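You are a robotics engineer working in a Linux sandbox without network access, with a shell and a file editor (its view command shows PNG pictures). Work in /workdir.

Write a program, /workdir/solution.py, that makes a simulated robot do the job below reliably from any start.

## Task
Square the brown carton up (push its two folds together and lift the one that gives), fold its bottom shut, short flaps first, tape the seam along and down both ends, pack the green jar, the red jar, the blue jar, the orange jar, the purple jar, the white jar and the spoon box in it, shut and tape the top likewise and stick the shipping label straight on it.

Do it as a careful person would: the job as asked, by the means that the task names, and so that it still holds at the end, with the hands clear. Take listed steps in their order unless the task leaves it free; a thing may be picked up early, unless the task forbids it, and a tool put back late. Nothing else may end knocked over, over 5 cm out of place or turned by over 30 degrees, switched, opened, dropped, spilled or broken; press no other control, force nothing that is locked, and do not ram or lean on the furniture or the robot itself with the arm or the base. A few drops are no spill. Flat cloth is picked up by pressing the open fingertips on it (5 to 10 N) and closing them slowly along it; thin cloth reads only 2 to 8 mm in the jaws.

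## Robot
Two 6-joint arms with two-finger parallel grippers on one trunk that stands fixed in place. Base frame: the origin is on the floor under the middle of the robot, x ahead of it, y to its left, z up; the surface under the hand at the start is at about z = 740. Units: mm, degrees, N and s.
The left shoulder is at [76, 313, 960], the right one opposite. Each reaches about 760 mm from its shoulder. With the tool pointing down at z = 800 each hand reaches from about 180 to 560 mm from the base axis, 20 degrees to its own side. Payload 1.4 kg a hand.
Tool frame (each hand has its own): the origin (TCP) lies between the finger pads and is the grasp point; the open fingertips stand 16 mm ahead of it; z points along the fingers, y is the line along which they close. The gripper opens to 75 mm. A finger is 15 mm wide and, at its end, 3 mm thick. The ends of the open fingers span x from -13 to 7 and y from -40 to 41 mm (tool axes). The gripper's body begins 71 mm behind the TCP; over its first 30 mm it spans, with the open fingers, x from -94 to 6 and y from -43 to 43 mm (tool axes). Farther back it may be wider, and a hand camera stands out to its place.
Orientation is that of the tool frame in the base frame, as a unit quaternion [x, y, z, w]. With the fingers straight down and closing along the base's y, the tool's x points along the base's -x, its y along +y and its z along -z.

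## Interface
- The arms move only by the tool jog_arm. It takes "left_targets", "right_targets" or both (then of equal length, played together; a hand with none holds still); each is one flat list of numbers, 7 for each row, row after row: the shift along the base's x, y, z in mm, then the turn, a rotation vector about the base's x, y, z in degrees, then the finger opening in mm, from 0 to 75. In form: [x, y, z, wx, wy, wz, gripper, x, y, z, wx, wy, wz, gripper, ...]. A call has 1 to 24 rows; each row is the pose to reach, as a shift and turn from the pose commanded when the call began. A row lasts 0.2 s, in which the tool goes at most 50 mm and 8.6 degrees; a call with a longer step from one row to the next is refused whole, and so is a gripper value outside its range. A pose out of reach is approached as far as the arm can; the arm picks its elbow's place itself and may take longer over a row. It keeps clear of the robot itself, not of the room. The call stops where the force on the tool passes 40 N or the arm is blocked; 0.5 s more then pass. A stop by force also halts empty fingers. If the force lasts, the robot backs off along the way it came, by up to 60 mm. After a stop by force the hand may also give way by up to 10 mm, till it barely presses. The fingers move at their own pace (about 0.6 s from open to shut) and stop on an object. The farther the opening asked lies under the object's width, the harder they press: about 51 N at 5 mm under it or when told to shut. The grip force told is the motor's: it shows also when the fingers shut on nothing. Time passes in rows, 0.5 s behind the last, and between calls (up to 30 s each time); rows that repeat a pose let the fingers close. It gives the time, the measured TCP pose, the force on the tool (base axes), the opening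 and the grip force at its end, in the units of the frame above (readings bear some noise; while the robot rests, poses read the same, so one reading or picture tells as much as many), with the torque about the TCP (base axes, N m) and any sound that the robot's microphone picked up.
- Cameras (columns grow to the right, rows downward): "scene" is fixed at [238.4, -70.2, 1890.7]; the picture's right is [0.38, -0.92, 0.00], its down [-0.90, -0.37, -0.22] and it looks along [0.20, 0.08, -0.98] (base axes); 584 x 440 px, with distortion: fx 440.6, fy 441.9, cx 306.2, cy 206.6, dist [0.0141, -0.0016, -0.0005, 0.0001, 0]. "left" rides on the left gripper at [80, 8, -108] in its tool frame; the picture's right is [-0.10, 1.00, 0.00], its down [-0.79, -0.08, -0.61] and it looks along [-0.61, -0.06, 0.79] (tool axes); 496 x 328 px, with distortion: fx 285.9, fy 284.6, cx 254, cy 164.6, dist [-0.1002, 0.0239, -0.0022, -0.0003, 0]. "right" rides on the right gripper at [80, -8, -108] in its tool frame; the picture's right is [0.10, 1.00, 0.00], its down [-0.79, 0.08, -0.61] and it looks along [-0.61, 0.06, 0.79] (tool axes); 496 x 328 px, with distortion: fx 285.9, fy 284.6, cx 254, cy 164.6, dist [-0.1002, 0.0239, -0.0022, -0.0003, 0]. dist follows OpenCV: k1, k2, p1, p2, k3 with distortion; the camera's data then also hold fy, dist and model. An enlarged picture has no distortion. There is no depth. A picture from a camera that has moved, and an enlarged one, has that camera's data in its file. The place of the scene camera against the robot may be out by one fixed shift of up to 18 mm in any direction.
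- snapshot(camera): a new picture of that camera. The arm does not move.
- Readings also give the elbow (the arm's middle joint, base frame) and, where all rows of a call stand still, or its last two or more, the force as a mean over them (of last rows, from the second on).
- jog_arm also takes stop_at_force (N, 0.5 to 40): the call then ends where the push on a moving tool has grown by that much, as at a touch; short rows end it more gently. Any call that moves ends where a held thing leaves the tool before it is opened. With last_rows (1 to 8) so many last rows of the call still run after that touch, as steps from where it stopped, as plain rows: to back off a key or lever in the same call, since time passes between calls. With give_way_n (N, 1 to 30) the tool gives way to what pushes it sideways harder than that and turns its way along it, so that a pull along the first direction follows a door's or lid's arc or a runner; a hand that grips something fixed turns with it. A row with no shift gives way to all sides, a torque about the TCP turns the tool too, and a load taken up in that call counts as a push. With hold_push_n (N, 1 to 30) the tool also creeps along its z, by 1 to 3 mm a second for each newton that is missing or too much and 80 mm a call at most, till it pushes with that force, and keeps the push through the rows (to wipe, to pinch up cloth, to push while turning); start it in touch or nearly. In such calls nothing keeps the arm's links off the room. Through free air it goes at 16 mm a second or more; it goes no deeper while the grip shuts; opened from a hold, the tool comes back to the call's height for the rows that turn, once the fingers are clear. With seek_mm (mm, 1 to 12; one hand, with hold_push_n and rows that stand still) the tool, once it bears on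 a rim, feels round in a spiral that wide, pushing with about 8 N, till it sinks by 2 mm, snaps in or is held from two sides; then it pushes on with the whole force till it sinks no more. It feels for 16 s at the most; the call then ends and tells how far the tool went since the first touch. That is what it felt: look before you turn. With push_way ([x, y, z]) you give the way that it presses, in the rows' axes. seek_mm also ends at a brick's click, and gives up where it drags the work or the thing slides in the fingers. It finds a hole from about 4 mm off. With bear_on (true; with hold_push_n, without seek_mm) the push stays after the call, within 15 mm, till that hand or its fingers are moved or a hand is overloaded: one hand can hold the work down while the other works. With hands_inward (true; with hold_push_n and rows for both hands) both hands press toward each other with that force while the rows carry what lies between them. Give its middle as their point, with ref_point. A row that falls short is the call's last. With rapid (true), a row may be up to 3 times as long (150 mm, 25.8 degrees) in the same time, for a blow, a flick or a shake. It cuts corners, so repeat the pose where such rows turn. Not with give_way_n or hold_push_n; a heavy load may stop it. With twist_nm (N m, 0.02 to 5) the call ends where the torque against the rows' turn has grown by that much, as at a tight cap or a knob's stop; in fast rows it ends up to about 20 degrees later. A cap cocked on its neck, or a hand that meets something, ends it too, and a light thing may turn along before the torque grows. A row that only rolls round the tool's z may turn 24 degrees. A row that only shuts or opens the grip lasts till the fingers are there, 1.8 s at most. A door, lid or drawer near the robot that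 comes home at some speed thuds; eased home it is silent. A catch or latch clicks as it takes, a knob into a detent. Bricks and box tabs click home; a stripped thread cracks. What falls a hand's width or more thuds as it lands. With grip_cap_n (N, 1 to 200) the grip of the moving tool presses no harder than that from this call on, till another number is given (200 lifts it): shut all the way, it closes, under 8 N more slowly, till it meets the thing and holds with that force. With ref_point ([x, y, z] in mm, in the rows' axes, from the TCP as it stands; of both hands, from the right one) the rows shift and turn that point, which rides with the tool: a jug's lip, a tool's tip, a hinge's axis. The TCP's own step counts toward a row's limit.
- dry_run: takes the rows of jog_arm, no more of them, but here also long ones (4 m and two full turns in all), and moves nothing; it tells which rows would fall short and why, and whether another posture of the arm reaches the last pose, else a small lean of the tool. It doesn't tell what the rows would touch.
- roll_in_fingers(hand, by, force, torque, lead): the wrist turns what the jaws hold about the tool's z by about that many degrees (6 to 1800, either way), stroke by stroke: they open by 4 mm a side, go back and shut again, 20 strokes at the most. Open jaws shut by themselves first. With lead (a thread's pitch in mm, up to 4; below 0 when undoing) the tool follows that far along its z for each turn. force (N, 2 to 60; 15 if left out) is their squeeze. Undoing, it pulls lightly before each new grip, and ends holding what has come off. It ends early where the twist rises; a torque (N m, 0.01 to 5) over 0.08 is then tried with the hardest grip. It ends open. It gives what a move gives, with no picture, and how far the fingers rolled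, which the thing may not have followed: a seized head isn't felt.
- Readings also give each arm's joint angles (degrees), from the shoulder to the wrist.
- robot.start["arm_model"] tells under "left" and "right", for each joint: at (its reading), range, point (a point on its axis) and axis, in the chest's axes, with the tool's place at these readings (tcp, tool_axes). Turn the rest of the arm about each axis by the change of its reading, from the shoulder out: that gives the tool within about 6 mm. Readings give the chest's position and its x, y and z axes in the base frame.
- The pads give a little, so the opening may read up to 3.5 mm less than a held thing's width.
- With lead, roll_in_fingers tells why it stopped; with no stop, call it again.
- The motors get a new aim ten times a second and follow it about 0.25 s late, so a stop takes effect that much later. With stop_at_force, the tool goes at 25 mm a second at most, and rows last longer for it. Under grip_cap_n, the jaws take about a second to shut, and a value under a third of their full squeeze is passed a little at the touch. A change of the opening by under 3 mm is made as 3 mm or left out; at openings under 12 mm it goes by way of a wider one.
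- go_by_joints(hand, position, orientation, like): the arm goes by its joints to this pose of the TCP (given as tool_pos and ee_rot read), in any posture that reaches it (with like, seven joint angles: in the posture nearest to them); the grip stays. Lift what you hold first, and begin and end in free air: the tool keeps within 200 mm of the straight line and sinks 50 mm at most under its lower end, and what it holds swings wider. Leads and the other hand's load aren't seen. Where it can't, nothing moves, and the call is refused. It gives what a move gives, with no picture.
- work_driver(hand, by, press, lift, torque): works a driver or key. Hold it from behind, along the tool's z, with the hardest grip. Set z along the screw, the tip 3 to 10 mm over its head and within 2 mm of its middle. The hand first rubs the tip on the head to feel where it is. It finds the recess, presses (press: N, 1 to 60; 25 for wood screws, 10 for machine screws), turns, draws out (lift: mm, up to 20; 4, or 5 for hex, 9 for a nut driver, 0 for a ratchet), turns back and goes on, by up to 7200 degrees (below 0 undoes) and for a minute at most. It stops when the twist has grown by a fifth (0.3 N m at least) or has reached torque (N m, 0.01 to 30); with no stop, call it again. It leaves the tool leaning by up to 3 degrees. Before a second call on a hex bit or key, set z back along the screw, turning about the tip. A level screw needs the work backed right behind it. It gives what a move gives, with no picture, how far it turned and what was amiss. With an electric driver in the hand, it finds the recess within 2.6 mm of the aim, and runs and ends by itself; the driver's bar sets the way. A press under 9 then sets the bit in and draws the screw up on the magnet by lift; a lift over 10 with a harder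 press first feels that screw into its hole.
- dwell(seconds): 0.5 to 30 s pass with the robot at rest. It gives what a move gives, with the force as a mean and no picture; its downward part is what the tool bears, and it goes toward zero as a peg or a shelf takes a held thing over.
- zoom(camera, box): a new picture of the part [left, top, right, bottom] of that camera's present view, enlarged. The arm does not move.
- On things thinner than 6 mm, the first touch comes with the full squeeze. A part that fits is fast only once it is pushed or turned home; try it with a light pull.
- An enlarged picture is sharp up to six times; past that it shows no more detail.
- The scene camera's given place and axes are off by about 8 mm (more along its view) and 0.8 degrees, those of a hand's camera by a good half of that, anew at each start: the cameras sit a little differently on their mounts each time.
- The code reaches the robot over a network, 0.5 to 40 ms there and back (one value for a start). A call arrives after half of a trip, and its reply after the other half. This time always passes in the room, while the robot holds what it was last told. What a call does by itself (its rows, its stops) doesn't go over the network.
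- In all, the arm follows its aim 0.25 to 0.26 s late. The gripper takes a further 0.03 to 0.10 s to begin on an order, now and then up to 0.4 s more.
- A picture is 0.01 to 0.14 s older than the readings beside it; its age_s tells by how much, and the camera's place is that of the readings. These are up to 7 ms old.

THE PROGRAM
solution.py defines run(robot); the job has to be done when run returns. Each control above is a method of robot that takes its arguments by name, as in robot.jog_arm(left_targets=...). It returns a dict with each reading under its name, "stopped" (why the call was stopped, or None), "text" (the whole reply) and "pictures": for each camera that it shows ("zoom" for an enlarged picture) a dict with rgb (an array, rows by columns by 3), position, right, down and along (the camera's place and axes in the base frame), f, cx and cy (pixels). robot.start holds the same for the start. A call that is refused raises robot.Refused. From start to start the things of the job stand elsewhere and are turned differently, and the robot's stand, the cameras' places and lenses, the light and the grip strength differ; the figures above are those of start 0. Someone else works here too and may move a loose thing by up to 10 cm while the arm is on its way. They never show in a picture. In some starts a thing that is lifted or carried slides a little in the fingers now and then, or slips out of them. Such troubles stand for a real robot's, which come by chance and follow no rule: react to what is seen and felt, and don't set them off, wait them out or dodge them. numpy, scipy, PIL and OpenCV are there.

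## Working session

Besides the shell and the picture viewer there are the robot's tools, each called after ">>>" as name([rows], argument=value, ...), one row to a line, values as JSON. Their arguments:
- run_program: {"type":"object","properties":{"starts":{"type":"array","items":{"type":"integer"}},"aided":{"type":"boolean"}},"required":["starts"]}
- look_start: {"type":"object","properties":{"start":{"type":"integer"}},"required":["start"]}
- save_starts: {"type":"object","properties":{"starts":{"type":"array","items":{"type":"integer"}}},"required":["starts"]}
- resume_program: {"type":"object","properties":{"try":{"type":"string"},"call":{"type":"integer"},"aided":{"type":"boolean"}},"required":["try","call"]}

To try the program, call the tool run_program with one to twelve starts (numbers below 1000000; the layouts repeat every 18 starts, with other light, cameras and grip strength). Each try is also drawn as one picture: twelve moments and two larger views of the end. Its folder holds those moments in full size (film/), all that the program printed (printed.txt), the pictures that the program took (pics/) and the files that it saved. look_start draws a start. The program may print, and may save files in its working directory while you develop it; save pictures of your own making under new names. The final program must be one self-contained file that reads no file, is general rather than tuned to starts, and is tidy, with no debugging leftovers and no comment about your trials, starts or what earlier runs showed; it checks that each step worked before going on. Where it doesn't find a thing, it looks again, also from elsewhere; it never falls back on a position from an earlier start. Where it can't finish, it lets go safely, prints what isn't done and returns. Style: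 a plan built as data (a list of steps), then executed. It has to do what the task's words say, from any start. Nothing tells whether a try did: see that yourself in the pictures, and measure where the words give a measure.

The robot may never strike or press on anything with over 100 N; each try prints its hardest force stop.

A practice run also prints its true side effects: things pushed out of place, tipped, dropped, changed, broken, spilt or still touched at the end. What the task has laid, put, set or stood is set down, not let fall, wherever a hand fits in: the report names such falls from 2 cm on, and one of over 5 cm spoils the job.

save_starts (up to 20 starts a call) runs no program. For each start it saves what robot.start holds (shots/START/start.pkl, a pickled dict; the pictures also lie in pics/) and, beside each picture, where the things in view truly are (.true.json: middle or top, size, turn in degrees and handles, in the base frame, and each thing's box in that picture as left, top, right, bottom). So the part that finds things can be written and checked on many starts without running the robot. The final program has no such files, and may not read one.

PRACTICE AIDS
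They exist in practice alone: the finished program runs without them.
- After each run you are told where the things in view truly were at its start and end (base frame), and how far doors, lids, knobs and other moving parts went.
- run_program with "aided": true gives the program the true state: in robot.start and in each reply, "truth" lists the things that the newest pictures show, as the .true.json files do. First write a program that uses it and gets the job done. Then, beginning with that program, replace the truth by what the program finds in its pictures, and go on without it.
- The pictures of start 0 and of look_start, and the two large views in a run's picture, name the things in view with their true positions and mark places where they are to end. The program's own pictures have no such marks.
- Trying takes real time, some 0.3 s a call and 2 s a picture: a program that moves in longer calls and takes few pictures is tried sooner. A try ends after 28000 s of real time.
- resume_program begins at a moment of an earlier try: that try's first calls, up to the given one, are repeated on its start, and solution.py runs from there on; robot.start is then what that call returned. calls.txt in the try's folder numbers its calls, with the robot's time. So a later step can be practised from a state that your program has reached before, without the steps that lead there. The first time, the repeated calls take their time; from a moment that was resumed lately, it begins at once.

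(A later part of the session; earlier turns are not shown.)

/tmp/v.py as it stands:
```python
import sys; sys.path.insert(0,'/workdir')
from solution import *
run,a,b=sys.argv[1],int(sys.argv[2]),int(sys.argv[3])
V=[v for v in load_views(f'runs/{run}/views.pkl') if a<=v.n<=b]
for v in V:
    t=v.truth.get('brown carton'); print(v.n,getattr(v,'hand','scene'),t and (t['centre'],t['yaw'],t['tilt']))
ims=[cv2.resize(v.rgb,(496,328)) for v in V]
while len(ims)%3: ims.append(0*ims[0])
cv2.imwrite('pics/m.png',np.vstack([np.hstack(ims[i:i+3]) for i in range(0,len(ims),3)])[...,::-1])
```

```bash
cd /workdir; cat src/e_sight.py src/g_find.py
```

```text
# ---------------------------------------------------------------------------------------------
# Seeing with the hand cameras
# ---------------------------------------------------------------------------------------------

GRIPPER_PLATE = np.hstack(choices(x=(-94, 7), y=(-70, 70), z=(-67, -80)))


def camera_pose(picture):
    pose = shift(picture['position'])
    pose[:3, :3] = Rotation.from_matrix(np.transpose([picture[axis] for axis in ('right', 'down', 'along')])).as_matrix()
    return pose


def corners(solid):
    """Points (..., n, 3) whose hull is the solid."""
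    around = np.arange(11, 360, 22.5 if solid.rounding else 90).repeat(2)
    outward = vec(cos(around), sin(around), np.resize([1, -1], len(around)))
    rounding = solid.rounding * (X + Y)
    return at(solid.pose[..., None, :, :], np.sign(outward) * (solid.half - rounding) + outward * rounding)


def paint(canvas, pixels, ink):
    cv2.fillConvexPoly(canvas, cv2.convexHull(np.int32(pixels * 16)), ink, shift=4)


def grown(mask, radius):
    return cv2.dilate(mask, cv2.getStructuringElement(cv2.MORPH_ELLIPSE, (2 * radius + 1,) * 2))


class View:
    """One picture, freed of distortion, and where it was taken from. `clear` is 0 where the robot is in the way."""

    def __init__(self, picture):
        self.pose = self.reading = camera_pose(picture)
        self.focus, self.centre = vec(picture['f'], picture['fy']), vec(picture['cx'], picture['cy'])
        lens = np.vstack([np.c_[np.diag(self.focus), self.centre], Z])
        rgb = np.asarray(picture['rgb'], 'uint8')
        pixels, _ = cv2.initUndistortRectifyMap(lens, np.array(picture['dist'], float), None, lens,
                                                rgb.shape[1::-1], cv2.CV_32FC2)
        self.rgb = cv2.remap(rgb, pixels, None, cv2.INTER_CUBIC, borderMode=cv2.BORDER_REPLICATE)
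        self.clear = np.ones(rgb.shape[:2], 'float32')

    def hide(self, hulls, margin):
        self.clear = self.clear * (1 - grown(self.covered(hulls), margin))

    def hide_balls(self, balls, margin):
        balls = balls[at(inv(self.pose), balls[:, :3])[:, 2] > 40]
        self.hide(corners(Solid(shift(balls[:, :3]), balls[:, None, 3:] + 6)), margin)

    def project(self, points):
        """The pixels (column, row) of points; those behind the camera land far outside the picture."""
        local = (points - place(self.pose)) @ self.pose[:3, :3]
        flat = local[..., :2] / np.maximum(local[..., 2:], np.abs(local[..., :2]).max(-1, keepdims=True) / 20)
        return flat * self.focus + self.centre

    def sample(self, image, points):
        """The values of an image of this view at a grid (rows, columns, 3) of points; 0 out of sight."""
        return cv2.remap(image, self.project(points).astype('float32'), None, cv2.INTER_LINEAR)

    def covered(self, hulls):
        """1 where the picture shows the hull of any of these sets of points."""
        mask = np.zeros(self.rgb.shape[:2], 'uint8')
        for points in hulls:
            if (at(inv(self.pose), points)[:, 2] > 0).any():
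                paint(mask, self.project(points), 1)
        return mask

    def tints(self):
        """Each pixel's tint: the logarithms of red to green, green to blue and brightness, less the table's."""
        red, green, blue = np.log(cv2.GaussianBlur(np.float32(self.rgb), (0, 0), 0.7) + 4).transpose(2, 0, 1)
        tints = np.dstack([red - green, green - blue, (red + green + blue) / 12])
        clear = self.clear[::4, ::4]
        pixels, table = tints[::4, ::4][clear == clear.max()], np.zeros(3)
        for reach in (0.14, 0.1, 0.1):
            apart = norm(pixels[:, :2] - table[:2])
            grey = pixels[apart <= max(reach, apart.min())]
            table = np.median(grey[grey[:, 2] >= np.percentile(grey[:, 2], 85) - 0.12], 0)
        return np.float32(tints - table)

    def edges(self):
        """Each pixel's edge, as a vector at twice the angle of its gradient and of length 1 if plain, and `clear`."""
        down, right = np.gradient(self.tints() * np.float32([1, 1, 4]), axis=(0, 1))
        edges = ((right + 1j * down) ** 2).sum(-1)
        edges = cv2.GaussianBlur(np.float32(np.dstack([edges.real, edges.imag, np.abs(edges)])), (0, 0), 1.2)
        return np.dstack([edges[..., :2] / (edges[..., 2:] + 0.05 ** 2), self.clear])

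    def trace(self, edges, lines):
        """For even rows of points (n, ..., k, 3): how well an edge runs along each, and its share of the line in pixels."""
        pixels = self.project(lines)
        step = (pixels[..., 1:2, :] - pixels[..., :1, :]) @ (1, 1j)
        found = self.sample(edges, lines.reshape(len(lines), -1, 3)).reshape(lines.shape)
        return -(found[..., :2] @ (1, 1j) * np.exp(-2j * np.angle(step))).real, np.minimum(np.abs(step), 40) * found[..., 2]


class HandView(View):
    def __init__(self, arm, picture):
        super().__init__(picture)
        self.hand, self.joints = arm.hand, arm.joints
        finger = FINGER_EDGES * vec(1, 1.3, 1) + arm.width / 2 * Y
        self.hide((at(arm.reading, part) for part in (finger, finger * vec(1, -1, 1), GRIPPER_PLATE)), 11)
        self.pose = self.corrected(arm.errors)

    def corrected(self, errors):
        """The camera's true pose, given the errors of its arm."""
        return (true_pose(self.hand, self.joints, errors) @ inv(forward(self.hand, self.joints))
                @ self.reading @ twist(errors[..., CAMERA]))


def overview(cell):
    """A view from the fixed camera above the table."""
    view = View(cell.call('snapshot', camera='scene')['pictures']['scene'])
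    view.pose = cell.scene_error @ view.reading
    for arm in cell.arms.values():
        view.hide_balls(arm.balls(arm.pose), 2)
    return view


def plane_grid(frame, half_x, half_y, step):
    """A grid of points on a frame's x-y plane, laid out as seen from above with x upward."""
    x, y = np.arange(half_x, -half_x - 1e-6, -step), np.arange(half_y, -half_y - 1e-6, -step)
    return at(frame, vec(x[:, None], y, 0))


def camera_ways(cell, hand, targets, distances):
    """Tool poses that show one of the targets above the fingertips, their merits and their slopes."""
    c = choices(target=range(len(targets)), distance=distances, azimuth=range(-120, 121, 20),
                slope=(30, 42, 54, 66, 78), roll=range(-90, 91, 30))
    targets = np.asarray(targets, float)[c.target.astype(int)]
    cameras = (shift(targets) @ rot(Z, c.azimuth) @ rot(Y, c.slope - 90) @ shift(0, 0, c.distance)
               @ rot(Z, 90 + c.roll) @ rot(X, 180 - 13))
    poses = cameras @ inv(cell.arms[hand].mount)
    joint, free = cell.room(hand, poses, 75)
    shoulder_loaded = flex(hand, inverse(hand, poses[:, 0]))[:, 1] > PLAY[1] + 0.05
    good = (joint > 6) & (free > 25) & shoulder_loaded
    good[good] = arms_apart(arm_balls(hand, poses[good, 0], 75), cell.arms[OTHER[hand]].balls()) > 30
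    return poses[good, 0], cameras[good, 0], c.slope[good, 0]


def take_view(cell, hand, pose=None):
    if pose is not None:
        cell.travel(hand, pose, 75)
    cell.call('dwell', seconds=0.5)
    view = HandView(cell.arms[hand], cell.call('snapshot', camera=hand)['pictures'][hand])
    view.hide_balls(cell.arms[OTHER[hand]].balls(), 11)
    return view


def take_views(cell, hand, poses):
    """Views from all these poses, the nearest first."""
    arm, poses, views = cell.arms[hand], list(poses), []
    while poses:
        poses.sort(key=lambda pose: -np.abs(arm.joints_for(pose) - arm.joints).max())
        views.append(take_view(cell, hand, poses.pop()))
    return views


def in_sight(arm, cameras, points):
    """How well (0 to 1) each of the points lies inside the free part of the picture from each camera pose."""
    inside = cv2.distanceTransform(np.pad(np.uint8(arm.sight.clear), 1), cv2.DIST_L2, 3)
    return arm.sight.sample(np.minimum(inside / 20, 1), at(arm.sight.pose @ inv(cameras)[:, None], points))


def scan(cell, hand, points, count):
    """Views that between them show all the points from high above."""
    poses, cameras, _ = camera_ways(cell, hand, points[::len(points) // 20], (320, 420))
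    lines = place(cameras)[:, None] - points
    worth = in_sight(cell.arms[hand], cameras, points) * unit(lines)[..., 2] ** 4 * np.minimum(1, 400 / norm(lines)) ** 2
    picks = []
    for _ in range(count):
        picks.append(np.exp(-3 * (worth + worth[picks].sum(0))).sum(-1).argmin())
    return take_views(cell, hand, poses[picks])


def look(cell, hand, points, distance, name=None, unlike=()):
    """A steep view of the points, past everything but the named thing, from another side than the views `unlike`."""
    arm, target = cell.arms[hand], (points.min(0) + points.max(0)) / 2
    poses, cameras, slopes = camera_ways(cell, hand, [target], distance * vec(1, 1.15, 1.35, 1.6, 1.9))
    expect(len(poses), f'the {hand} camera cannot get there')
    lines = place(cameras) - target
    sight = np.pad(target + lines[:, None] * np.linspace(0.1, 0.9, 17)[:, None], ((0, 0), (0, 0), (0, 1)))
    free = np.minimum(gap(sight, cell.solids('table', name)), gap_between(sight, cell.arms[OTHER[hand]].balls()) / 3)
    costs = (2 * norm(lines) / distance - slopes / 30 - np.minimum(free, 25) / 8
             - 8 * in_sight(arm, cameras, points).mean(-1) + np.abs(arm.joints_for(poses) - arm.joints).max(-1) / 80)
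    for view in unlike:
        costs += np.maximum(0, 3 - 5 * norm(unit(lines) - unit(place(view.pose) - target)))
    return take_view(cell, hand, poses[costs.argmin()])




# ---------------------------------------------------------------------------------------------
# Finding things: their outlines are laid over the patches of their colour
# ---------------------------------------------------------------------------------------------

TINTS = {'card': (0.18, 0.25), 'slate': (-0.08, -0.11, -0.23), 'yellow': (0.14, 0.86, -0.08),
         'green': (-0.55, 0.53, -0.18), 'red': (1.0, 0.05, -0.2), 'blue': (-0.47, -0.48, -0.165),
         'orange': (0.57, 0.7, -0.135), 'purple': (0.36, -0.63, -0.15)}


def likeness(tints, colour):
    """From 1 where a tint is of this colour to -1 where it is of another."""
    if colour == 'white':
        return np.clip(np.minimum(2 - norm(tints[..., :2]) / 0.07, 2 + tints[..., 2] / 0.04), -1, 1)
    wanted, least = np.float32(TINTS[colour]), 0.68 if colour == 'card' else 0.5
    tints = tints[..., :len(wanted)]
    strength = tints @ wanted / (wanted @ wanted)
    aside = norm(tints - strength[..., None] * wanted) / norm(wanted)
    return np.clip(4 * np.min([strength - least, 2.3 - strength, 0.5 * strength + 0.1 - aside], 0), -1, 1)


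class Outline:
    """Lays the outline of a thing over views.

    Its shape maps numbers to solids, and to others that hide them; `firmness` holds each number toward 0.
    """

    def __init__(self, views, colour, shape, masks, firmness=0):
        self.views, self.shape, self.firmness = views, shape, firmness
        self.likeness = [likeness(view.tints(), colour) * view.clear * (1 - grown(view.covered(map(corners, masks)), 3))
                         for view in views]

    def sums(self, numbers):
        """For each row of numbers, the sum of the likeness within the outline."""
        solids, hiding = self.shape(*np.transpose(numbers))
        hulls = [np.broadcast_to(points, (len(numbers), *points.shape[-2:])) for points in map(corners, solids + hiding)]
        totals = np.zeros(len(numbers))
        for view, image in zip(self.views, self.likeness):
            canvas = np.zeros(image.shape, 'uint8')
            for row, parts in enumerate(zip(*map(view.project, hulls))):
                for number, pixels in enumerate(parts):
                    paint(canvas, pixels, int(number < len(solids)))
                left, top, width, height = cv2.boundingRect(canvas)
                window = np.s_[top:top + height, left:left + width]
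                totals[row] += np.einsum('ij,ij', image[window], canvas[window])
                canvas[window] = 0
        return totals

    def worth(self, numbers):
        return self.sums(numbers) - np.minimum(self.firmness * numbers ** 2, 150).sum(-1)

    def fit(self, starts, steps, halvings=7):
        """The numbers of the most worth, searched from the best of the `starts` in ever finer steps."""
        numbers, steps = starts[self.worth(starts).argmax()], np.diag(steps)[np.flatnonzero(steps)]
        for scale in 0.5 ** np.arange(halvings):
            for _ in range(10):
                here, *around = self.worth(numbers + scale * np.vstack([0 * numbers, steps, -steps]))
                more, less = np.split(np.array(around), 2)
                if max(around) <= here:
                    break
                moves = np.where(more > less, 1, -1) * (np.maximum(more, less) > here)
                moves = np.array([moves, moves * (np.maximum(more, less) == max(around))])
                tries = numbers + scale * moves @ steps
                numbers = tries[self.worth(tries).argmax()]
        return numbers

    def agreement(self, numbers):
        """The share of the outline along which the colour does end."""
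        steps = []
        for view, likeness in zip(self.views, self.likeness):
            shown, hiding = (view.covered(map(corners, solids)) for solids in self.shape(*numbers))
            inside, seen = shown & ~hiding, np.float32(likeness != 0)
            (near, near_weight), (far, far_weight) = (
                [cv2.blur(image * side, (11, 11))[grown(inside, 1) > inside] for image in (likeness, seen)]
                for side in (inside, 1 - inside))
            both = np.minimum(near_weight, far_weight) > 0.3
            steps += list(near[both] / near_weight[both] - far[both] / far_weight[both])
        return (np.array(steps) > 0.45).sum() / (len(steps) + 10)


class Wireframe(Outline):
    """Also lays the rims of a thing's thin panels over the edges in the views."""

    SPAN = np.linspace(-0.88, 0.88, 8)
    RIMS = np.array([vec(SPAN, 0, 1), vec(1, 0, SPAN), vec(-1, 0, SPAN), vec(SPAN, 0, -1)])

    def __init__(self, plainness, views, *more):
        super().__init__(views, *more)
        self.plainness, self.edges = np.array(plainness)[..., None], [view.edges() for view in views]

    def rims(self, numbers):
        """For each row of numbers and each panel: the length of its rims that is borne out, and that is in sight."""
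        panels, _ = self.shape(*np.transpose(numbers))
        poses = np.stack(np.broadcast_arrays(*(panel.pose for panel in panels)), 1)
        halves, back = np.array([panel.half for panel in panels])[:, None], np.linalg.inv(poses)
        lines = at(poses[:, :, None, None], self.RIMS * halves[:, None])
        local = np.float32(lines.reshape(len(poses), 1, -1, 3) @ np.swapaxes(back[..., :3, :3], -1, -2)
                           + place(back)[:, :, None])
        borne = in_sight = 0
        for view, edges in zip(self.views, self.edges):
            eye = np.float32(at(back, place(view.pose)))[:, :, None]
            behind = -local[..., 1] * np.sign(eye[..., 1])
            crossing = local + (eye - local) * (behind / (np.abs(behind) + np.abs(eye[..., 1])))[..., None]
            hidden = ((behind > 2.5) & (np.abs(crossing) < halves)[..., ::2].all(-1)).any(1)
            support, lengths = view.trace(edges, lines)
            lengths = lengths * self.plainness * ~hidden.reshape(lengths.shape)
            borne, in_sight = borne + (support * lengths).sum((-1, -2)), in_sight + lengths.sum((-1, -2))
        return borne, in_sight

    def sums(self, numbers):
        borne, in_sight = self.rims(numbers)
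        return (borne - in_sight / 4).sum(-1) + super().sums(numbers) / 12


def moved(pose, x, y, yaw):
    """A pose shifted over the table and turned about the upright through its origin."""
    return shift(place(pose) + vec(x, y, 0)) @ rot(Z, yaw) @ shift(-place(pose)) @ pose


def around(reach, step, yaws=(0,), more=0):
    """Starts for a search: shifts up to this far, turns, and `more` numbers that begin at 0."""
    shifts = np.arange(-(reach // step), reach // step + 1) * step
    return np.pad(np.hstack(choices(x=shifts, y=shifts, yaw=yaws)), ((0, 0), (0, more)))


LID_RADIUS = 22


def lid_maps(views, grid, step):
    """For a level grid: how round an edge runs about each point at a lid's radius, and the tint within."""
    span = np.arange(-(26 // step), 26 // step + 1) * step
    offsets = span + 1j * span[:, None]
    ring = np.exp(-((np.abs(offsets) - LID_RADIUS) / max(1, step)) ** 2 + 2j * np.angle(offsets))
    ring, disc = ring / np.abs(ring).sum(), np.float32(np.abs(offsets) < 15)
    rounds, tints, weights = 0, 0, 1e-6
    for view in views:
        image, seen = view.sample(view.tints() * np.float32([1, 1, 4]), grid), view.sample(view.clear, grid) > 0.99
        down, right = np.gradient(image, step, axis=(0, 1))
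        edges = ((right + 1j * down) ** 2).sum(-1)
        edges = seen * edges / (np.abs(edges) + 0.02 ** 2)
        weight = cv2.filter2D(np.float32(seen), -1, np.abs(ring)) ** 4 * unit(place(view.pose) - grid)[..., 2] ** 4
        rounds = rounds + weight * (cv2.filter2D(edges.real, -1, ring.real) + cv2.filter2D(edges.imag, -1, ring.imag))
        tints = tints + weight[..., None] * cv2.filter2D(image, -1, disc / disc.sum()) * vec(1, 1, 0.25)
        weights = weights + weight
    return rounds / np.maximum(weights, 0.2), tints / weights[..., None]


Found = namedtuple('Found', 'pose sure more agreement', defaults=((), 0))


def in_front(cell, name):
    """The solids that may hide a part of this thing."""
    return cell.solids('table', 'board', 'clutter', 'unknown', name)


def outline_search(cell, name, colour, shape, yaws, angles=()):
    """A search for a thing near a pose. Its shape may take angles too, which are near the given ones."""
    def search(views, near, reach=110):
        outline = Outline(views, colour,
                          lambda x, y, yaw, *more: shape(moved(near, x, y, yaw), *map(np.add, more, angles)),
                          in_front(cell, name), np.array([0, 0, 0] + [0.15] * len(angles)))
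        numbers = outline.fit(around(reach, 22, yaws, len(angles)), [12, 12, 6] + [8] * len(angles))
        agreement = outline.agreement(numbers)
        print(f'<{name} {agreement:.2f}>', end='')  #dbg
        return Found(moved(near, *numbers[:3]), agreement > 0.66, numbers[3:] + angles, agreement)
    return search


def lid_scores(cell, name, rounds, tints, grid):
    """How much each point of the grid looks like the middle of this jar's lid."""
    return np.minimum(rounds, rounds * likeness(tints, name.split()[0])) * (cell.inside_table(grid) > -30)


def item_search(cell, name):
    if name == SPOON_BOX:
        return outline_search(cell, name, 'yellow', lambda pose: (item_solids(name, pose), []), range(-90, 90, 30))

    def search(views, near, reach=125):
        grid = plane_grid(shift(place(near) + JAR_HEIGHT * Z), reach + 30, reach + 30, 1)
        scores = lid_scores(cell, name, *lid_maps(views, grid, 1), grid) * (norm(grid - grid.mean((0, 1))) < reach + 4)
        return Found(shift(grid.reshape(-1, 3)[scores.argmax()] - JAR_HEIGHT * Z), scores.max() > 0.62)
    return search


def locate(cell, name, search, guess, hands, distance):
    """Looks for a thing where it should be, again from other sides, and then round about."""
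    guesses = [moved(guess, x, y, 0) for x, y in ((0, 0), (0, 0), (130, 0), (0, -130), (-130, 0), (0, 130))]
    earlier = []
    for _ in range(8):
        near, views = guesses.pop(0), []
        for hand in hands:
            views.append(look(cell, hand, at(near @ inv(guess), cell.points(name)), distance, name, unlike=views + earlier))
            if hands.count(hand) == 1 or len(views) == len(hands):
                cell.go_home(hand)
        found, earlier = search(views, near), views
        if found.sure and norm(place(found.pose) - place(near)) < distance / 5:
            return found
        guesses = [found.pose] * bool(found.sure) + guesses or [guess]
    raise Trouble(f'the {name} is not to be seen')


def sleeve_search(cell, angle):
    return outline_search(cell, 'carton', 'card', lambda base, opened: (sleeve_solids(base, opened if angle > 10 else angle), []),
                          (-24, -12, 0, 12, 24), [angle])


def find_sleeve(cell):
    """Finds the lying sleeve, and how far it stands open."""
    def search(views, near):
        return max((sleeve_search(cell, angle)(views, near) for angle in angles), key=lambda found: found.agreement)

    angles = (FLAT_ANGLE, 35, 60, 90) if cell.opened > FLAT_ANGLE else (FLAT_ANGLE,)
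    cell.scene = overview(cell)
    found = locate(cell, 'carton', search, cell.sleeve, HANDS, 400)
    cell.set_sleeve(found.pose, found.more[0])
    follow_goods(cell)


def box_search(cell):
    """A search for the box near a pose, by its colour and its edges. It may be a little out of square."""
    def shape(near, x, y, yaw, skew, *bends):
        box = moved(near, x, y, yaw) @ (np.eye(4) + sin(skew)[..., None, None] * np.outer((1, 0, 0, 0), (0, 1, 0, 0)))
        inside = Solid(box @ rot(X, 90), vec(LONG, SHORT_WALL, SHORT) / 2)
        return [*box_solids(box, [*map(np.add, bends, cell.upper)], cell.lower), inside], []

    def search(views, near, reach=110):
        parts = views, 'card', partial(shape, near), in_front(cell, 'carton')
        frame = Wireframe(plainness, *parts, vec(0, 0, 0, 1, *[0.04] * 4))
        numbers = Outline(*parts).fit(around(reach, 22, (-24, -12, 0, 12, 24), 5), [12, 12, 6, 0, 0, 0, 0, 0], 2)
        numbers = frame.fit(numbers + around(8, 4, (-2, 0, 2), 5), [3, 3, 2, 2, 0, 0, 0, 0], 2)
        for _ in range(2):
            for side in range(4 * free):
                tries = np.tile(numbers, (38, 1))
                tries[1:, 4 + side] = np.arange(-80, 101, 5) - cell.upper[side]
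                numbers = frame.fit(tries, [0], 0)
            numbers = frame.fit(numbers[None], [4, 4, 2, 2] + [4 * free] * 4, 4)
        borne, in_sight = frame.rims(numbers[None])
        support = borne.sum() / (in_sight.sum() + 200)
        print(f'<box {support:.2f} skew {numbers[3]:.0f}>', end='')  #dbg
        return Found(moved(near, *numbers[:3]), support > 0.38, numbers[4:] + cell.upper, frame.worth(numbers[None])[0])

    free, loose_flap, shut_flap = cell.upper != SHUT, (1, 1, 1, 0.5), (0, 0.5, 0.5, 0.5)
    plainness = ([loose_flap if free else shut_flap] * 4 + [(0, 0.5, 0.5, 0)] * 4
                 + [loose_flap if cell.lower != SHUT else shut_flap] * 4 + [(0, 0, 0, 0)])
    return search


def find_box(cell):
    """Finds the box and the angles of its upper flaps.

    It is also looked for in the states `or_else`, in case it did not follow the hands.
    """
    def search(views, near):
        finds = [(box_search(state)(views, shift(place(near - state.box) * (X + Y)) @ state.box), state)
                 for state in (cell, *cell.or_else)]
        found, state = max(finds, key=lambda find: find[0].agreement * (1.11 if find[1] is cell else 1))
        return found._replace(more=(found.more, state))

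    cell.scene = overview(cell)
    found = locate(cell, 'carton', search, cell.box, HANDS, 400)
    seen, state = found.more
    print('seen', I(seen), end='')  #dbg
    cell.lower, cell.bottom_up, cell.or_else = state.lower, state.bottom_up, []
    cell.set_box(found.pose, np.where(np.abs(seen - state.upper) > 7, seen, state.upper))
    follow_goods(cell)


def gun_search(cell):
    def red_parts(gun):
        return [block(gun, (-58, -9.5, -13), (70, 9.5, 13)), drum(gun @ shift(128.7, 27.5, 24.5), 36, 1)], []
    return outline_search(cell, GUN, 'red', red_parts, range(-30, 31, 15))


def find_gun(cell):
    cell.set_thing(GUN, locate(cell, GUN, gun_search(cell), cell.poses[GUN], ['right'] * 2, 320).pose)
    if GUN not in cell.handled:
        cell.gun_home = cell.poses[GUN]


def label_search(cell):
    def feeder_round_label(label):
        return [block(label, (-24, -57, -LABEL_LEVEL), (84, 57, -1))], [label_solid(label)]
    return outline_search(cell, FEEDER, 'slate', feeder_round_label, range(-30, 31, 15))


def find_label(cell):
    cell.set_thing(FEEDER, locate(cell, FEEDER, label_search(cell), cell.poses[FEEDER], ['right'] * 2, 250).pose)


def find_item(cell, name):
    cell.set_thing(name, locate(cell, name, item_search(cell, name), cell.poses[name], ['left'], 260).pose)


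def loose(cell):
    """The goods that stand on the table, the nearest to the work first."""
    return sorted(set(ITEMS) & set(cell.things), key=lambda name: norm(place(cell.poses[name]) - WORK))


def follow_goods(cell):
    """Follows up those goods that the last view from above shows at a new place."""
    for name in loose(cell):
        found = item_search(cell, name)([cell.scene], cell.poses[name])
        if found.sure and norm(place(found.pose - cell.poses[name])) > 18:
            print('watch', name, I(place(found.pose - cell.poses[name])))  #dbg
            cell.set_thing(name, found.pose)
            find_item(cell, name)


def expect_unmoved(cell):
    """The last look before touching the carton: no card may show where there was none before."""
    before, now = cell.scene, overview(cell)
    was_card = ndimage.binary_fill_holes(grown(np.uint8(likeness(before.tints(), 'card') > -0.3), 2))
    near = grown(now.covered([cell.points('carton')]), 45) * now.clear * before.clear
    strayed = ndimage.binary_opening((likeness(now.tints(), 'card') * near > 0.3) & ~was_card)
    print('strayed', strayed.sum(), end=' ')  #dbg
    expect(strayed.sum() < 60, 'the carton has been moved')
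```

```bash
cd /workdir; cat src/h_survey.py src/o_pack.py
```

```text
# ---------------------------------------------------------------------------------------------
# Getting to know the table
# ---------------------------------------------------------------------------------------------

BOARD_LEAN, BOARD_SIZE, HIGHEST_THING = 57, vec(300, 420), 80
# Where to look first, from the middle of the flat carton.
BOARD_GUESS, GUN_GUESS, LABEL_GUESS = vec(265, 0, 0), vec(-50, -275, 0), vec(80, -430, 0)
Survey = namedtuple('Survey', 'views scene sightings on_carton')


def board_solid(foot, spare=0):
    """The leaning instruction board and the room behind it, from the middle of its foot."""
    half = BOARD_SIZE[1] / 2 + 5 + 10 * spare
    return block(foot @ rot(Y, -BOARD_LEAN), (0, -half, -250), (BOARD_SIZE[0] + spare, half, spare))


def flat_middle(cell):
    return at(cell.sleeve, -SHORT / 2 * Y)


def fit_flat(cell, views, reach):
    found = sleeve_search(cell, FLAT_ANGLE)(views, cell.sleeve, reach)
    cell.set_sleeve(found.pose, FLAT_ANGLE)
    return found.sure


def correct(cell, views, errors):
    for hand, arm in cell.arms.items():
        arm.errors = errors[hand]
        arm.aim = true_pose(hand, inverse(hand, arm.command), arm.errors)
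    for view in views:
        view.pose = view.corrected(errors[view.hand])


def fit_board(foot, points):
    """The middle of the board's foot, from points of its print."""
    def local(numbers):
        return at(inv(moved(foot, numbers[0], 0, numbers[1]) @ rot(Y, -BOARD_LEAN)), points)

    numbers = vec(0, 0)
    for scale in (30, 8, 2):
        numbers = least_squares(lambda numbers: local(numbers)[:, 2], numbers, loss='cauchy', f_scale=scale).x
    up, across, off = local(numbers).T
    across = np.sort(across[(np.abs(off) < 3) & (up > 25)])
    expect(len(across) > 30, 'the board is not to be seen')
    return moved(foot, numbers[0], 0, numbers[1]) @ shift(0, across[[1, -2]].mean(), 0)


def calibrate(cell):
    """Finds the flat carton and the board, and with their help the errors of the arms' readings."""
    cell.things['unknown'] = [block(np.eye(4), (150, -1500, 700), (1500, 1500, TABLE + HIGHEST_THING + 10))]
    cell.things['board'] = [board_solid(on_table(520, 0), 50)]
    cell.go_home('right', 'left')
    views = []
    for hand in HANDS:
        views += [look(cell, hand, vec(x, -SIDE[hand] * y, TABLE)[None], 450, 'unknown') for x, y in ((450, 150), (350, 0))]
        cell.go_home(hand)
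    cell.sleeve = on_table(390, 85)
    fit_flat(cell, views, 200)
    foot = shift(flat_middle(cell) + BOARD_GUESS)
    cell.things['board'] = [board_solid(foot, 55)]
    board = foot @ rot(Y, -BOARD_LEAN) @ shift(BOARD_SIZE[0] / 2, 0, 0)
    for hand in HANDS:
        views += varied_views(cell, hand, [at(cell.sleeve, (10, -135, FLAT_HEIGHT))], 7)
        views += varied_views(cell, hand, at(board, vec(-30, vec(-90, 90), 0)), 6)
        cell.go_home(hand)
    scene = overview(cell)
    grids = plane_grid(shift(flat_middle(cell) + FLAT_HEIGHT * Z), 180, 240, 0.8), plane_grid(board, 200, 300, 0.8)
    sightings = match_up([*views, scene], grids)
    errors, points, misses = adjust(views, sightings)
    expect(len(points) > 100 and np.median(misses) < 0.5, 'the pictures do not agree with each other')
    correct(cell, views, errors)
    fit_flat(cell, views[:11], 66)
    cell.things['board'] = [board_solid(fit_board(foot, points[sightings.plane == 1]))]
    x, y, _ = at(inv(cell.sleeve), points).T
    on_carton = (sightings.plane == 0) & (np.abs(x) < LONG_WALL / 2) & (np.abs(y + SHORT) < LONG / 2)
    cell.survey = Survey(views, scene, sightings, on_carton)
    settle(cell)


def settle(cell, touches=()):
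    """Works out the errors of the arms and the fixed camera, and with them the carton's and the board's places."""
    views, scene, sightings, on_carton = cell.survey
    errors, points, _ = adjust(views, sightings, on_carton, touches)
    correct(cell, views, errors)
    own = sightings.view == len(views)
    cell.scene_error = scene_error(scene, sightings.ray[own], points[sightings.point[own]])
    expect(fit_flat(cell, views[:11], 22), 'the flat carton is not to be seen')
    cell.flat = cell.sleeve
    cell.board = fit_board(shift(flat_middle(cell) + BOARD_GUESS), points[sightings.plane == 1])
    cell.things['board'] = [board_solid(cell.board)]


def map_clutter(cell, views):
    """Blocks round whatever else stands on the goods' side of the table."""
    grid = plane_grid(shift(flat_middle(cell) + vec(120, 440, 55)), 260, 300, 5)
    odd = seen = 0
    for view in views:
        free = view.clear * (1 - grown(view.covered(map(corners, cell.solids('table', 'unknown'))), 4))
        weight = view.sample(free, grid) * unit(place(view.pose) - grid)[..., 2] ** 4
        odd, seen = odd + weight * (norm(view.sample(view.tints(), grid)[..., :2]) > 0.15), seen + weight
    patches, count = ndimage.label(ndimage.binary_opening(odd > 0.6 * seen + 0.05, iterations=2))
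    spans = [(points.min(0), points.max(0)) for number in range(count) if len(points := grid[patches == number + 1]) > 120]
    return [block(np.eye(4), (*low[:2] - 5, TABLE), (*high[:2] + 5, TABLE + HIGHEST_THING - 8)) for low, high in spans]


def near_edge(cell, views):
    """How far ahead the table begins: the line across it along which most views show an edge."""
    ahead = np.arange(140, flat_middle(cell)[0] - 70, 2)
    lines = vec(ahead[:, None], np.arange(-400, 501, 30), TABLE)
    borne, in_sight = 0, 300
    for view in views:
        bare = 1 - grown(view.covered(map(corners, cell.solids('table', 'unknown', 'board'))), 3)
        support, lengths = view.trace(view.edges() * bare[..., None], lines)
        borne, in_sight = borne + (support * lengths).sum(-1), in_sight + lengths.sum(-1)
    return ahead[(borne / in_sight).argmax()]


def survey(cell):
    """Finds the tape gun, the label, the goods and what else stands near them."""
    middle = flat_middle(cell)
    cell.set_thing(GUN, shift(middle + GUN_GUESS + GUN_LEVEL * Z))
    find_gun(cell)
    cell.set_thing(FEEDER, shift(middle + LABEL_GUESS + LABEL_LEVEL * Z))
    find_label(cell)
    cell.table = np.array([(near_edge(cell, cell.survey.views), middle[1] - 200),
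                           (place(cell.board)[0] + 120, middle[1] + 540)])
    region = on_table(*cell.table.mean(0))
    points = plane_grid(region, *np.diff(cell.table, axis=0)[0] / 2, 30).reshape(-1, 3)
    bare = gap(np.c_[points, 0 * points[:, 0]][:, None], cell.solids('table', 'unknown')) > 15
    views = scan(cell, 'left', points[bare] + JAR_HEIGHT * Z, 8)
    cell.go_home('left')
    grid = plane_grid(region @ shift(0, 0, JAR_HEIGHT), 320, 400, 2)
    rounds, tints = lid_maps(cell.survey.views + views, grid, 2)
    for name in ITEMS[:-1]:
        scores = lid_scores(cell, name, rounds, tints, grid)
        print(name, round(scores.max(), 2), end=' ')  #dbg
        cell.set_thing(name, shift(grid.reshape(-1, 3)[scores.argmax()] - JAR_HEIGHT * Z))
        if scores.max() < 0.5:
            find_item(cell, name)
    found = item_search(cell, SPOON_BOX)(views, region, 330)
    cell.set_thing(SPOON_BOX, found.pose)
    if not found.sure:
        find_item(cell, SPOON_BOX)
    cell.things['clutter'] = map_clutter(cell, views)
    points = np.vstack([cell.points(name) for name in (FEEDER, *ITEMS)])[:, :2]
    cell.table = np.array([(near_edge(cell, cell.survey.views + views), points[:, 1].min()), points.max(0) + 25])
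    del cell.things['unknown']


def touch_table(cell, hand, wish):
    """Presses the fingertips lightly on a bare spot near the wished one, and tells the joints' readings there."""
    c = choices(x=range(200, 620, 20), y=range(-500, 501, 20))
    spots = on_table(c.x, c.y, atan2(c.y - BASE[hand][1], c.x - BASE[hand][0]))
    costs = np.where(cell.inside_table(place(spots)) > 25, norm(place(spots) - wish) / 150, np.inf)
    above, near = cell.choose(hand, spots @ shift(0, 0, vec(70, 5)) @ DOWN @ shift(-TOUCH_POINT), 0, costs).way
    cell.travel(hand, above, 0)
    cell.move(speed=15, hold=1, **{hand: Aim(near)})
    friction = max(0, -cell.felt(hand)[2])
    print('friction', round(friction, 1), end=' ')  #dbg
    expect(cell.press(hand, -Z, friction + 5, most=20) < 20, 'the fingertips did not meet the table')
    joints = cell.arms[hand].joints
    print('touch', hand, at(cell.arms[hand].pose, TOUCH_POINT))  #dbg
    cell.move(speed=20, **{hand: Aim(above)})
    return hand, joints


def feel_table(cell):
    """Touches the table near and far with each hand, which settles the heights of the fingertips."""
    touches = []
    for hand in HANDS:
        touches += [touch_table(cell, hand, flat_middle(cell) + vec(x, -SIDE[hand] * y, 0))
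                    for x, y in ((-110, 220), (150, 130))]
        cell.go_home(hand)
    settle(cell, touches)
    cell.survey = None
    print('after', [at(true_pose(h, j, cell.arms[h].errors), TOUCH_POINT)[2].round(1) for h, j in touches])  #dbg
# ---------------------------------------------------------------------------------------------
# Packing. An item's frame lies in the middle of its foot.
# ---------------------------------------------------------------------------------------------

SPOON_BOX = 'spoon box'
ITEMS = ('green jar', 'red jar', 'blue jar', 'orange jar', 'purple jar', 'white jar', SPOON_BOX)
JAR_RADIUS, JAR_HEIGHT, SPOON_SIZE = 24, 56, vec(115, 34, 32)
FLOOR, WORK = -SHORT_WALL / 2, vec(410, -20, TABLE)
# Where each item is lowered into the box and where it is slid to, x toward the left hand.
PATTERN = (((60, 10), (85, 27)), ((45, -20), (85, -27)), ((10, 15), (37.5, 27)), ((-3, -20), (37.5, -27)),
           ((-36, 15), (-10.5, 27)), ((-50, -20), (-10.5, -27)), ((-80, 0), (-67, 0)))


def item_solids(name, pose):
    if name == SPOON_BOX:
        return [block(pose, SPOON_SIZE * vec(-0.5, -0.5, 0), SPOON_SIZE * vec(0.5, 0.5, 1))]
    return [drum(pose, JAR_RADIUS, JAR_HEIGHT)]


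def item_balls(name):
    if name == SPOON_BOX:
        return vec(np.linspace(-42, 42, 5), 0, 17, 17)
    return vec(0, 0, vec(24, 36), 24)


def item_width(name):
    return SPOON_SIZE[1] if name == SPOON_BOX else 2 * JAR_RADIUS


Hold = namedtuple('Hold', 'lean offset depth')


def item_grasp(name, hold, tilt=0):
    """The tool's pose on an item: leaning, off its middle, the pads this deep under its top."""
    height = SPOON_SIZE[2] if name == SPOON_BOX else JAR_HEIGHT
    return (shift(-hold.offset, 0, height - hold.depth) @ rot(X, tilt) @ rot(Y, -hold.lean) @ DOWN
            @ shift(0, 0, 8 - TIP))


def packing_holds(name):
    if name == SPOON_BOX:
        return [Hold(lean, offset, 6) for lean in (-8, 0, 10, 20) for offset in (20, 32, 44)]
    return [Hold(lean, 0, 10) for lean in (-16, -8, 0, 8, 16, 24)]


def moving_holds(name):
    if name == SPOON_BOX:
        return [Hold(lean, offset, 13) for lean in (0, 15, -15, 30, 45) for offset in (0, -35, 35)]
    return [Hold(lean, 0, 18 - lean / 6) for lean in (0, 15, -15, 30, 42, 52, 58, 63)]


def item_spins(name):
    return range(0, 360, 180 if name == SPOON_BOX else 15)


def table_options(cell, hand, name, pose, hold, taking=True):
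    """Ways down to an item's place on the table, and back up. The jaws straighten a skew spoon box."""
    slack = (0, -12, 12, -25, 25) if name == SPOON_BOX and taking else (0,)
    c = choices(spin=item_spins(name), opening=(75, item_width(name) + 14), slant=(0, 0.6), skew=slack,
                tilt=slack if hold.depth > 10 else (0,))
    away = unit((place(pose) - place(cell.things['carton'][0].pose)) * (X + Y))
    lifts = shift(vec(85, 45, 15, 0)[:, None] * (Z + c.slant[..., None] * away))
    offset = shift(-hold.offset, 0, 0)
    poses = lifts @ pose @ rot(Z, c.spin) @ offset @ rot(Z, c.skew) @ inv(offset) @ item_grasp(name, hold, c.tilt)
    own = gap(carried(lifts[:, :2] @ pose, item_balls(name)), cell.solids('table', name)).min(-1)
    cost = (75 - c.opening) / 60 * (1 + np.abs(c.skew)) + (np.abs(c.skew) + np.abs(c.tilt)) / 40 + c.slant / 4
    return cell.options(hand, poses, c.opening, np.where(own > 0, cost.ravel(), np.inf), without=[name])


def floor(box):
    """The frame in the middle of the box's floor, x toward the left hand."""
    return box @ rot(Z, 90 * sides_by_hand(box, SHORT_FLAPS)['left']) @ shift(0, 0, FLOOR)


def packed_pose(box, name):
    return floor(box) @ shift(*PATTERN[ITEMS.index(name)][1], 0) @ rot(Z, 90)


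def pack_options(cell, hand, name, hold):
    """Ways to lower an item into the box and slide it to its place, nudging its neighbours along."""
    c = choices(spin=item_spins(name), tilt=(0, -8, 8) if name == SPOON_BOX else (0,), back=(0, -8, 12))
    start, end = PATTERN[ITEMS.index(name)]
    entry = -60 * SIDE[hand]
    stops = np.array([(entry, 0, 175), (start[0], start[1] / 2, 100), (*start, 42), (*end, 5),
                      (*end, 3 * (name == SPOON_BOX)), (*end, 30), (end[0], 0, 90), (entry, 0, 150)])
    stops = stops - c.back[..., None] * np.isin(range(8), (1, 2))[:, None] * X
    grasp = item_grasp(name, hold, c.tilt)
    poses = floor(cell.box) @ shift(stops) @ rot(Z, 90 + c.spin) @ grasp
    packed = ITEMS[:ITEMS.index(name)]
    inside = [solid for other in packed for solid in item_solids(other, packed_pose(cell.box, other))]
    around = cell.solids('table', name, *packed)
    fingers, own = carried(poses, finger_balls(item_width(name))), carried(poses @ inv(grasp), item_balls(name))
    free = np.min([gap(carried(poses, HAND_BODY), around + inside).min(-1), gap(fingers, around).min(-1) + 5,
                   gap(fingers[:, 2], inside) + 3, gap(own[:, 2], around + inside)], 0)
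    nudge = np.maximum(0, -gap(fingers[:, 4], inside))
    merits = merit(joint_room(cell.arms[hand].joints_for(poses)).min(-1), 2 * free) - nudge / 20
    merits = merits - np.ravel(np.abs(c.tilt) + np.abs(c.back)) / 100
    return [Option(merits[n], n, poses[n], 0) for n in np.argsort(-merits)[:1] if np.isfinite(merits[n])]


def take_item(cell, hand, name, hold, option):
    """Picks an item up, after a last look at it from just above."""
    pose, way = cell.poses[name], option.way
    cell.travel(hand, way[0], option.opening[0])
    if hold.lean < 35:
        found = item_search(cell, name)([take_view(cell, hand)], pose, 12)
        off = place(found.pose - pose)
        print('item check', found.sure, off)  #dbg
        expect(found.sure and norm(off) < 8, f'the {name} is no longer where it was')
        way = shift(off / 2) @ way
    pick_up(cell, hand, Load(name, way, option.opening[0], item_grasp(name, hold), item_width(name), 1.2, 0 * Z, item_balls(name)))


def bare_spots(cell, name):
    """Places of the table for an item, away from the work and near the left hand, the best first."""
    c = choices(x=range(180, 660, 25), y=range(-300, 600, 25), yaw=range(0, 180, 45 if name == SPOON_BOX else 180))
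    spots = on_table(c.x, c.y, c.yaw)[:, 0]
    room = gap(carried(spots, item_balls(name)), cell.solids('table', name))
    costs = (np.abs(norm((place(spots) - BASE['left'])[:, :2]) - 340) / 120 - np.minimum(room, 60) / 25
             + np.maximum(0, 330 - norm(place(spots) - WORK)) / 70)
    usable = (room > 20) & (cell.inside_table(place(spots)) > 36)
    return spots[usable][np.argsort(costs[usable])]


def move_item(cell, name, suits):
    """Sets an item down on a bare place of the table whose pose `suits`."""
    takes = [(options[0].merit - abs(hold.lean) / 150, hand, hold, options[0])
             for hand in HANDS for hold in moving_holds(name)
             if (options := table_options(cell, hand, name, cell.poses[name], hold))]
    expect(takes, f'the {name} is out of reach')
    takes = sorted(takes, key=lambda take: -take[0])[:3]
    spots, plans = bare_spots(cell, name), []
    while len(spots) and len(plans) < 3 and top(plans)[0] < GOOD:
        score, plan = top((weakest(score, puts[0].merit), (hand, hold, take, puts[0])) for score, hand, hold, take in takes
                          if (puts := table_options(cell, hand, name, spots[0], hold, taking=False)))
        if plan and suits(spots[0]):
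            plans.append((score, plan))
        spots = spots[norm(place(spots) - place(spots[0])) + np.abs(heading(spots) - heading(spots[0])) > 40]
    hand, hold, take, put = best(*plans)
    print('move', name, hand, hold, take.merit.round(2), put.merit.round(2), I(place(put.way[-1])))  #dbg
    take_item(cell, hand, name, hold, take)
    cell.travel(hand, put.way[0])
    put_down(cell, hand, put.way, put.opening[0], put.way[-2::-1])
    cell.go_home(hand)
    find_item(cell, name)


def packing_ways(cell, name):
    """The best few ways into the box for an item: hand, hold and option."""
    puts = [(hand, hold, options[0]) for hand in HANDS for hold in packing_holds(name)
            if (options := pack_options(cell, hand, name, hold))]
    return sorted(puts, key=lambda put: -put[2].merit)[:6]


def plan_pick(cell, name, pose, puts):
    """The best way to take an item from this pose so that it can go in by one of the ways `puts`."""
    return top((weakest(put.merit, takes[0].merit), (hand, hold, takes[0], put)) for hand, hold, put in puts
               if (takes := table_options(cell, hand, name, pose, hold)))


def pack_item(cell, name):
    """Puts an item in its place in the box, first setting it nearer if need be."""
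    puts = packing_ways(cell, name)
    expect(puts, f'there is no room in the carton for the {name}')
    wanted = min(FAIR, puts[0][2].merit - 0.3)
    if plan_pick(cell, name, cell.poses[name], puts)[0] < wanted:
        move_item(cell, name, lambda pose: plan_pick(cell, name, pose, puts)[0] > wanted)
    hand, hold, take, put = best(plan_pick(cell, name, cell.poses[name], puts))
    print('pack', name, hand, hold, take.merit.round(2), put.merit.round(2))  #dbg
    take_item(cell, hand, name, hold, take)
    cell.travel(hand, put.way[0])
    expect_unmoved(cell)
    put_down(cell, hand, put.way[:5], item_width(name) + 5, put.way[5:])
    cell.packed.append(name)
    del cell.things[name]
    cell.go_home(hand)
```

```bash
cd /workdir; cat dev/f.sh dev/v.py; dev/f.sh 063_start22 9 10 | cut -c1-260; dev/f.sh 063_start29 11 12 | cut -c1-260
```

```text
#!/bin/bash
# f.sh RUN first last : that part of out.txt
awk -v a="== $2 " -v b="== $3 " 'index($0,a){p=1} index($0,b){p=0} p' /workdir/runs/$1/out.txt | sed 's/np.float64//g; s/<spoon box 0...>//g; s/bbf=90.\? lbf=9[01].\? rbf=9[01].\? fbf=90.\? //' | grep -v "heard: rip\|^   at " | cut -c1-${W:-170}
import sys; sys.path.insert(0,'/workdir')
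from solution import *
ims=[]
for spec in sys.argv[1:]:
    run,a,b=spec.split(':')
    for v in load_views(f'runs/{run}/views.pkl'):
        if int(a)<=v.n<=int(b):
            im=cv2.resize(v.rgb,(496,328)); im=np.uint8(np.clip(im*min(2,235/np.percentile(im,99)),0,255))
            cv2.putText(im,f'{run[4:]} {v.n} {getattr(v,"hand","scene")}',(4,14),0,0.5,(255,255,0)); ims.append(im)
while len(ims)%3: ims.append(0*ims[0])
cv2.imwrite('pics/m.png',np.vstack([np.hstack(ims[i:i+3]) for i in range(0,len(ims),3)])[...,::-1])
== 9 pack the green jar [call 532 t=940 real 1061 cpu 191 mem 291]
pack green jar left Hold(lean=8, offset=0, depth=10) 2.04 1.72
item check False [0. 2. 0.]
pack the green jar: the green jar is no longer where it was
     lw=88 rw=88? ltf=-50 rtf=-50? [460 36 787] y-92 t90
<box 0.59 skew -2>seen [-49 1 -52 1]   box [378 40 789] [88] err [1 -1 -2] yaw 0.1     lw=88 rw=88 ltf=-50 rtf=-50 [460 36 787] y-92 t90
pack green jar left Hold(lean=8, offset=0, depth=10) 2.14 1.73
item check False [-2. 10.  0.]
pack the green jar: the green jar is no longer where it was
     lw=88 rw=88? ltf=-50 rtf=-50? [460 36 787] y-92 t90
<box 0.58 skew -2>seen [-48 0 -51 2]   box [379 39 789] [88] err [1 -2 -2] yaw 0.1     lw=88 rw=88? ltf=-50 rtf=-50 [460 36 787] y-92 t90
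pack green jar left Hold(lean=8, offset=0, depth=10) 2.09 1.72
item check False [1. 1. 0.]
pack the green jar: the green jar is no longer where it was
     lw=88 rw=88? ltf=-50 rtf=-50? [460 36 787] y-92 t90
<box 0.57 skew -2>seen [-50 1 -52 2]   box [378 39 789] [88] err [1 -1 -2] yaw 0.1     lw=88 rw=88 ltf=-50 rtf=-50 [460 36 787] y-92 t90
pack green jar left Hold(lean=8, offset=0, depth=10) 2.1 1.72
item check False [1. 2. 0.]
pack the green jar: the green jar is no longer where it was
     lw=88 rw=88? ltf=-50 rtf=-50? [460 36 787] y-92 t90
memory 291 cpu 201
== 11 pack the blue jar [call 561 t=1081 real 1138 cpu 165 mem 286]
pack blue jar left Hold(lean=0, offset=0, depth=10) 2.13 1.45
item check False [42. 42.  0.]
pack the blue jar: the blue jar is no longer where it was
     lw=88 rw=88? ltf=-50 rtf=-50? [518 134 787] y-83 t90
<box 0.59 skew -0>seen [-52 -2 -53 0]   box [434 118 789] [98] err [2 -1 -2] yaw 0.9     lw=88 rw=88? ltf=-50 rtf=-50? [518 134 787] y-83 t90
pack blue jar left Hold(lean=0, offset=0, depth=10) 2.13 1.45
item check False [42. 42.  0.]
pack the blue jar: the blue jar is no longer where it was
     lw=88 rw=88? ltf=-50 rtf=-50? [518 134 787] y-83 t90
<box 0.61 skew -0>seen [-50 -2 -52 0]   box [434 118 789] [98] err [2 -0 -2] yaw 0.9     lw=88 rw=88? ltf=-50 rtf=-50? [518 134 787] y-83 t90
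pack blue jar left Hold(lean=0, offset=0, depth=10) 2.13 1.45
item check False [42. 42.  0.]
pack the blue jar: the blue jar is no longer where it was
     lw=88 rw=88? ltf=-50 rtf=-50? [518 134 787] y-83 t90
<box 0.59 skew 0>seen [-51 -2 -52 0]   box [434 118 789] [98] err [2 -1 -2] yaw 0.9     lw=88 rw=88? ltf=-50 rtf=-50? [518 134 787] y-83 t90
pack blue jar left Hold(lean=0, offset=0, depth=10) 2.13 1.45
item check False [42. 42.  0.]
pack the blue jar: the blue jar is no longer where it was
     lw=88 rw=88? ltf=-50 rtf=-50? [518 134 787] y-83 t90
memory 286 cpu 176
```

```bash
cd /workdir; python3 dev/v.py 063_start22:536:546 063_start29:565:575 
```

```text
(no output)
```

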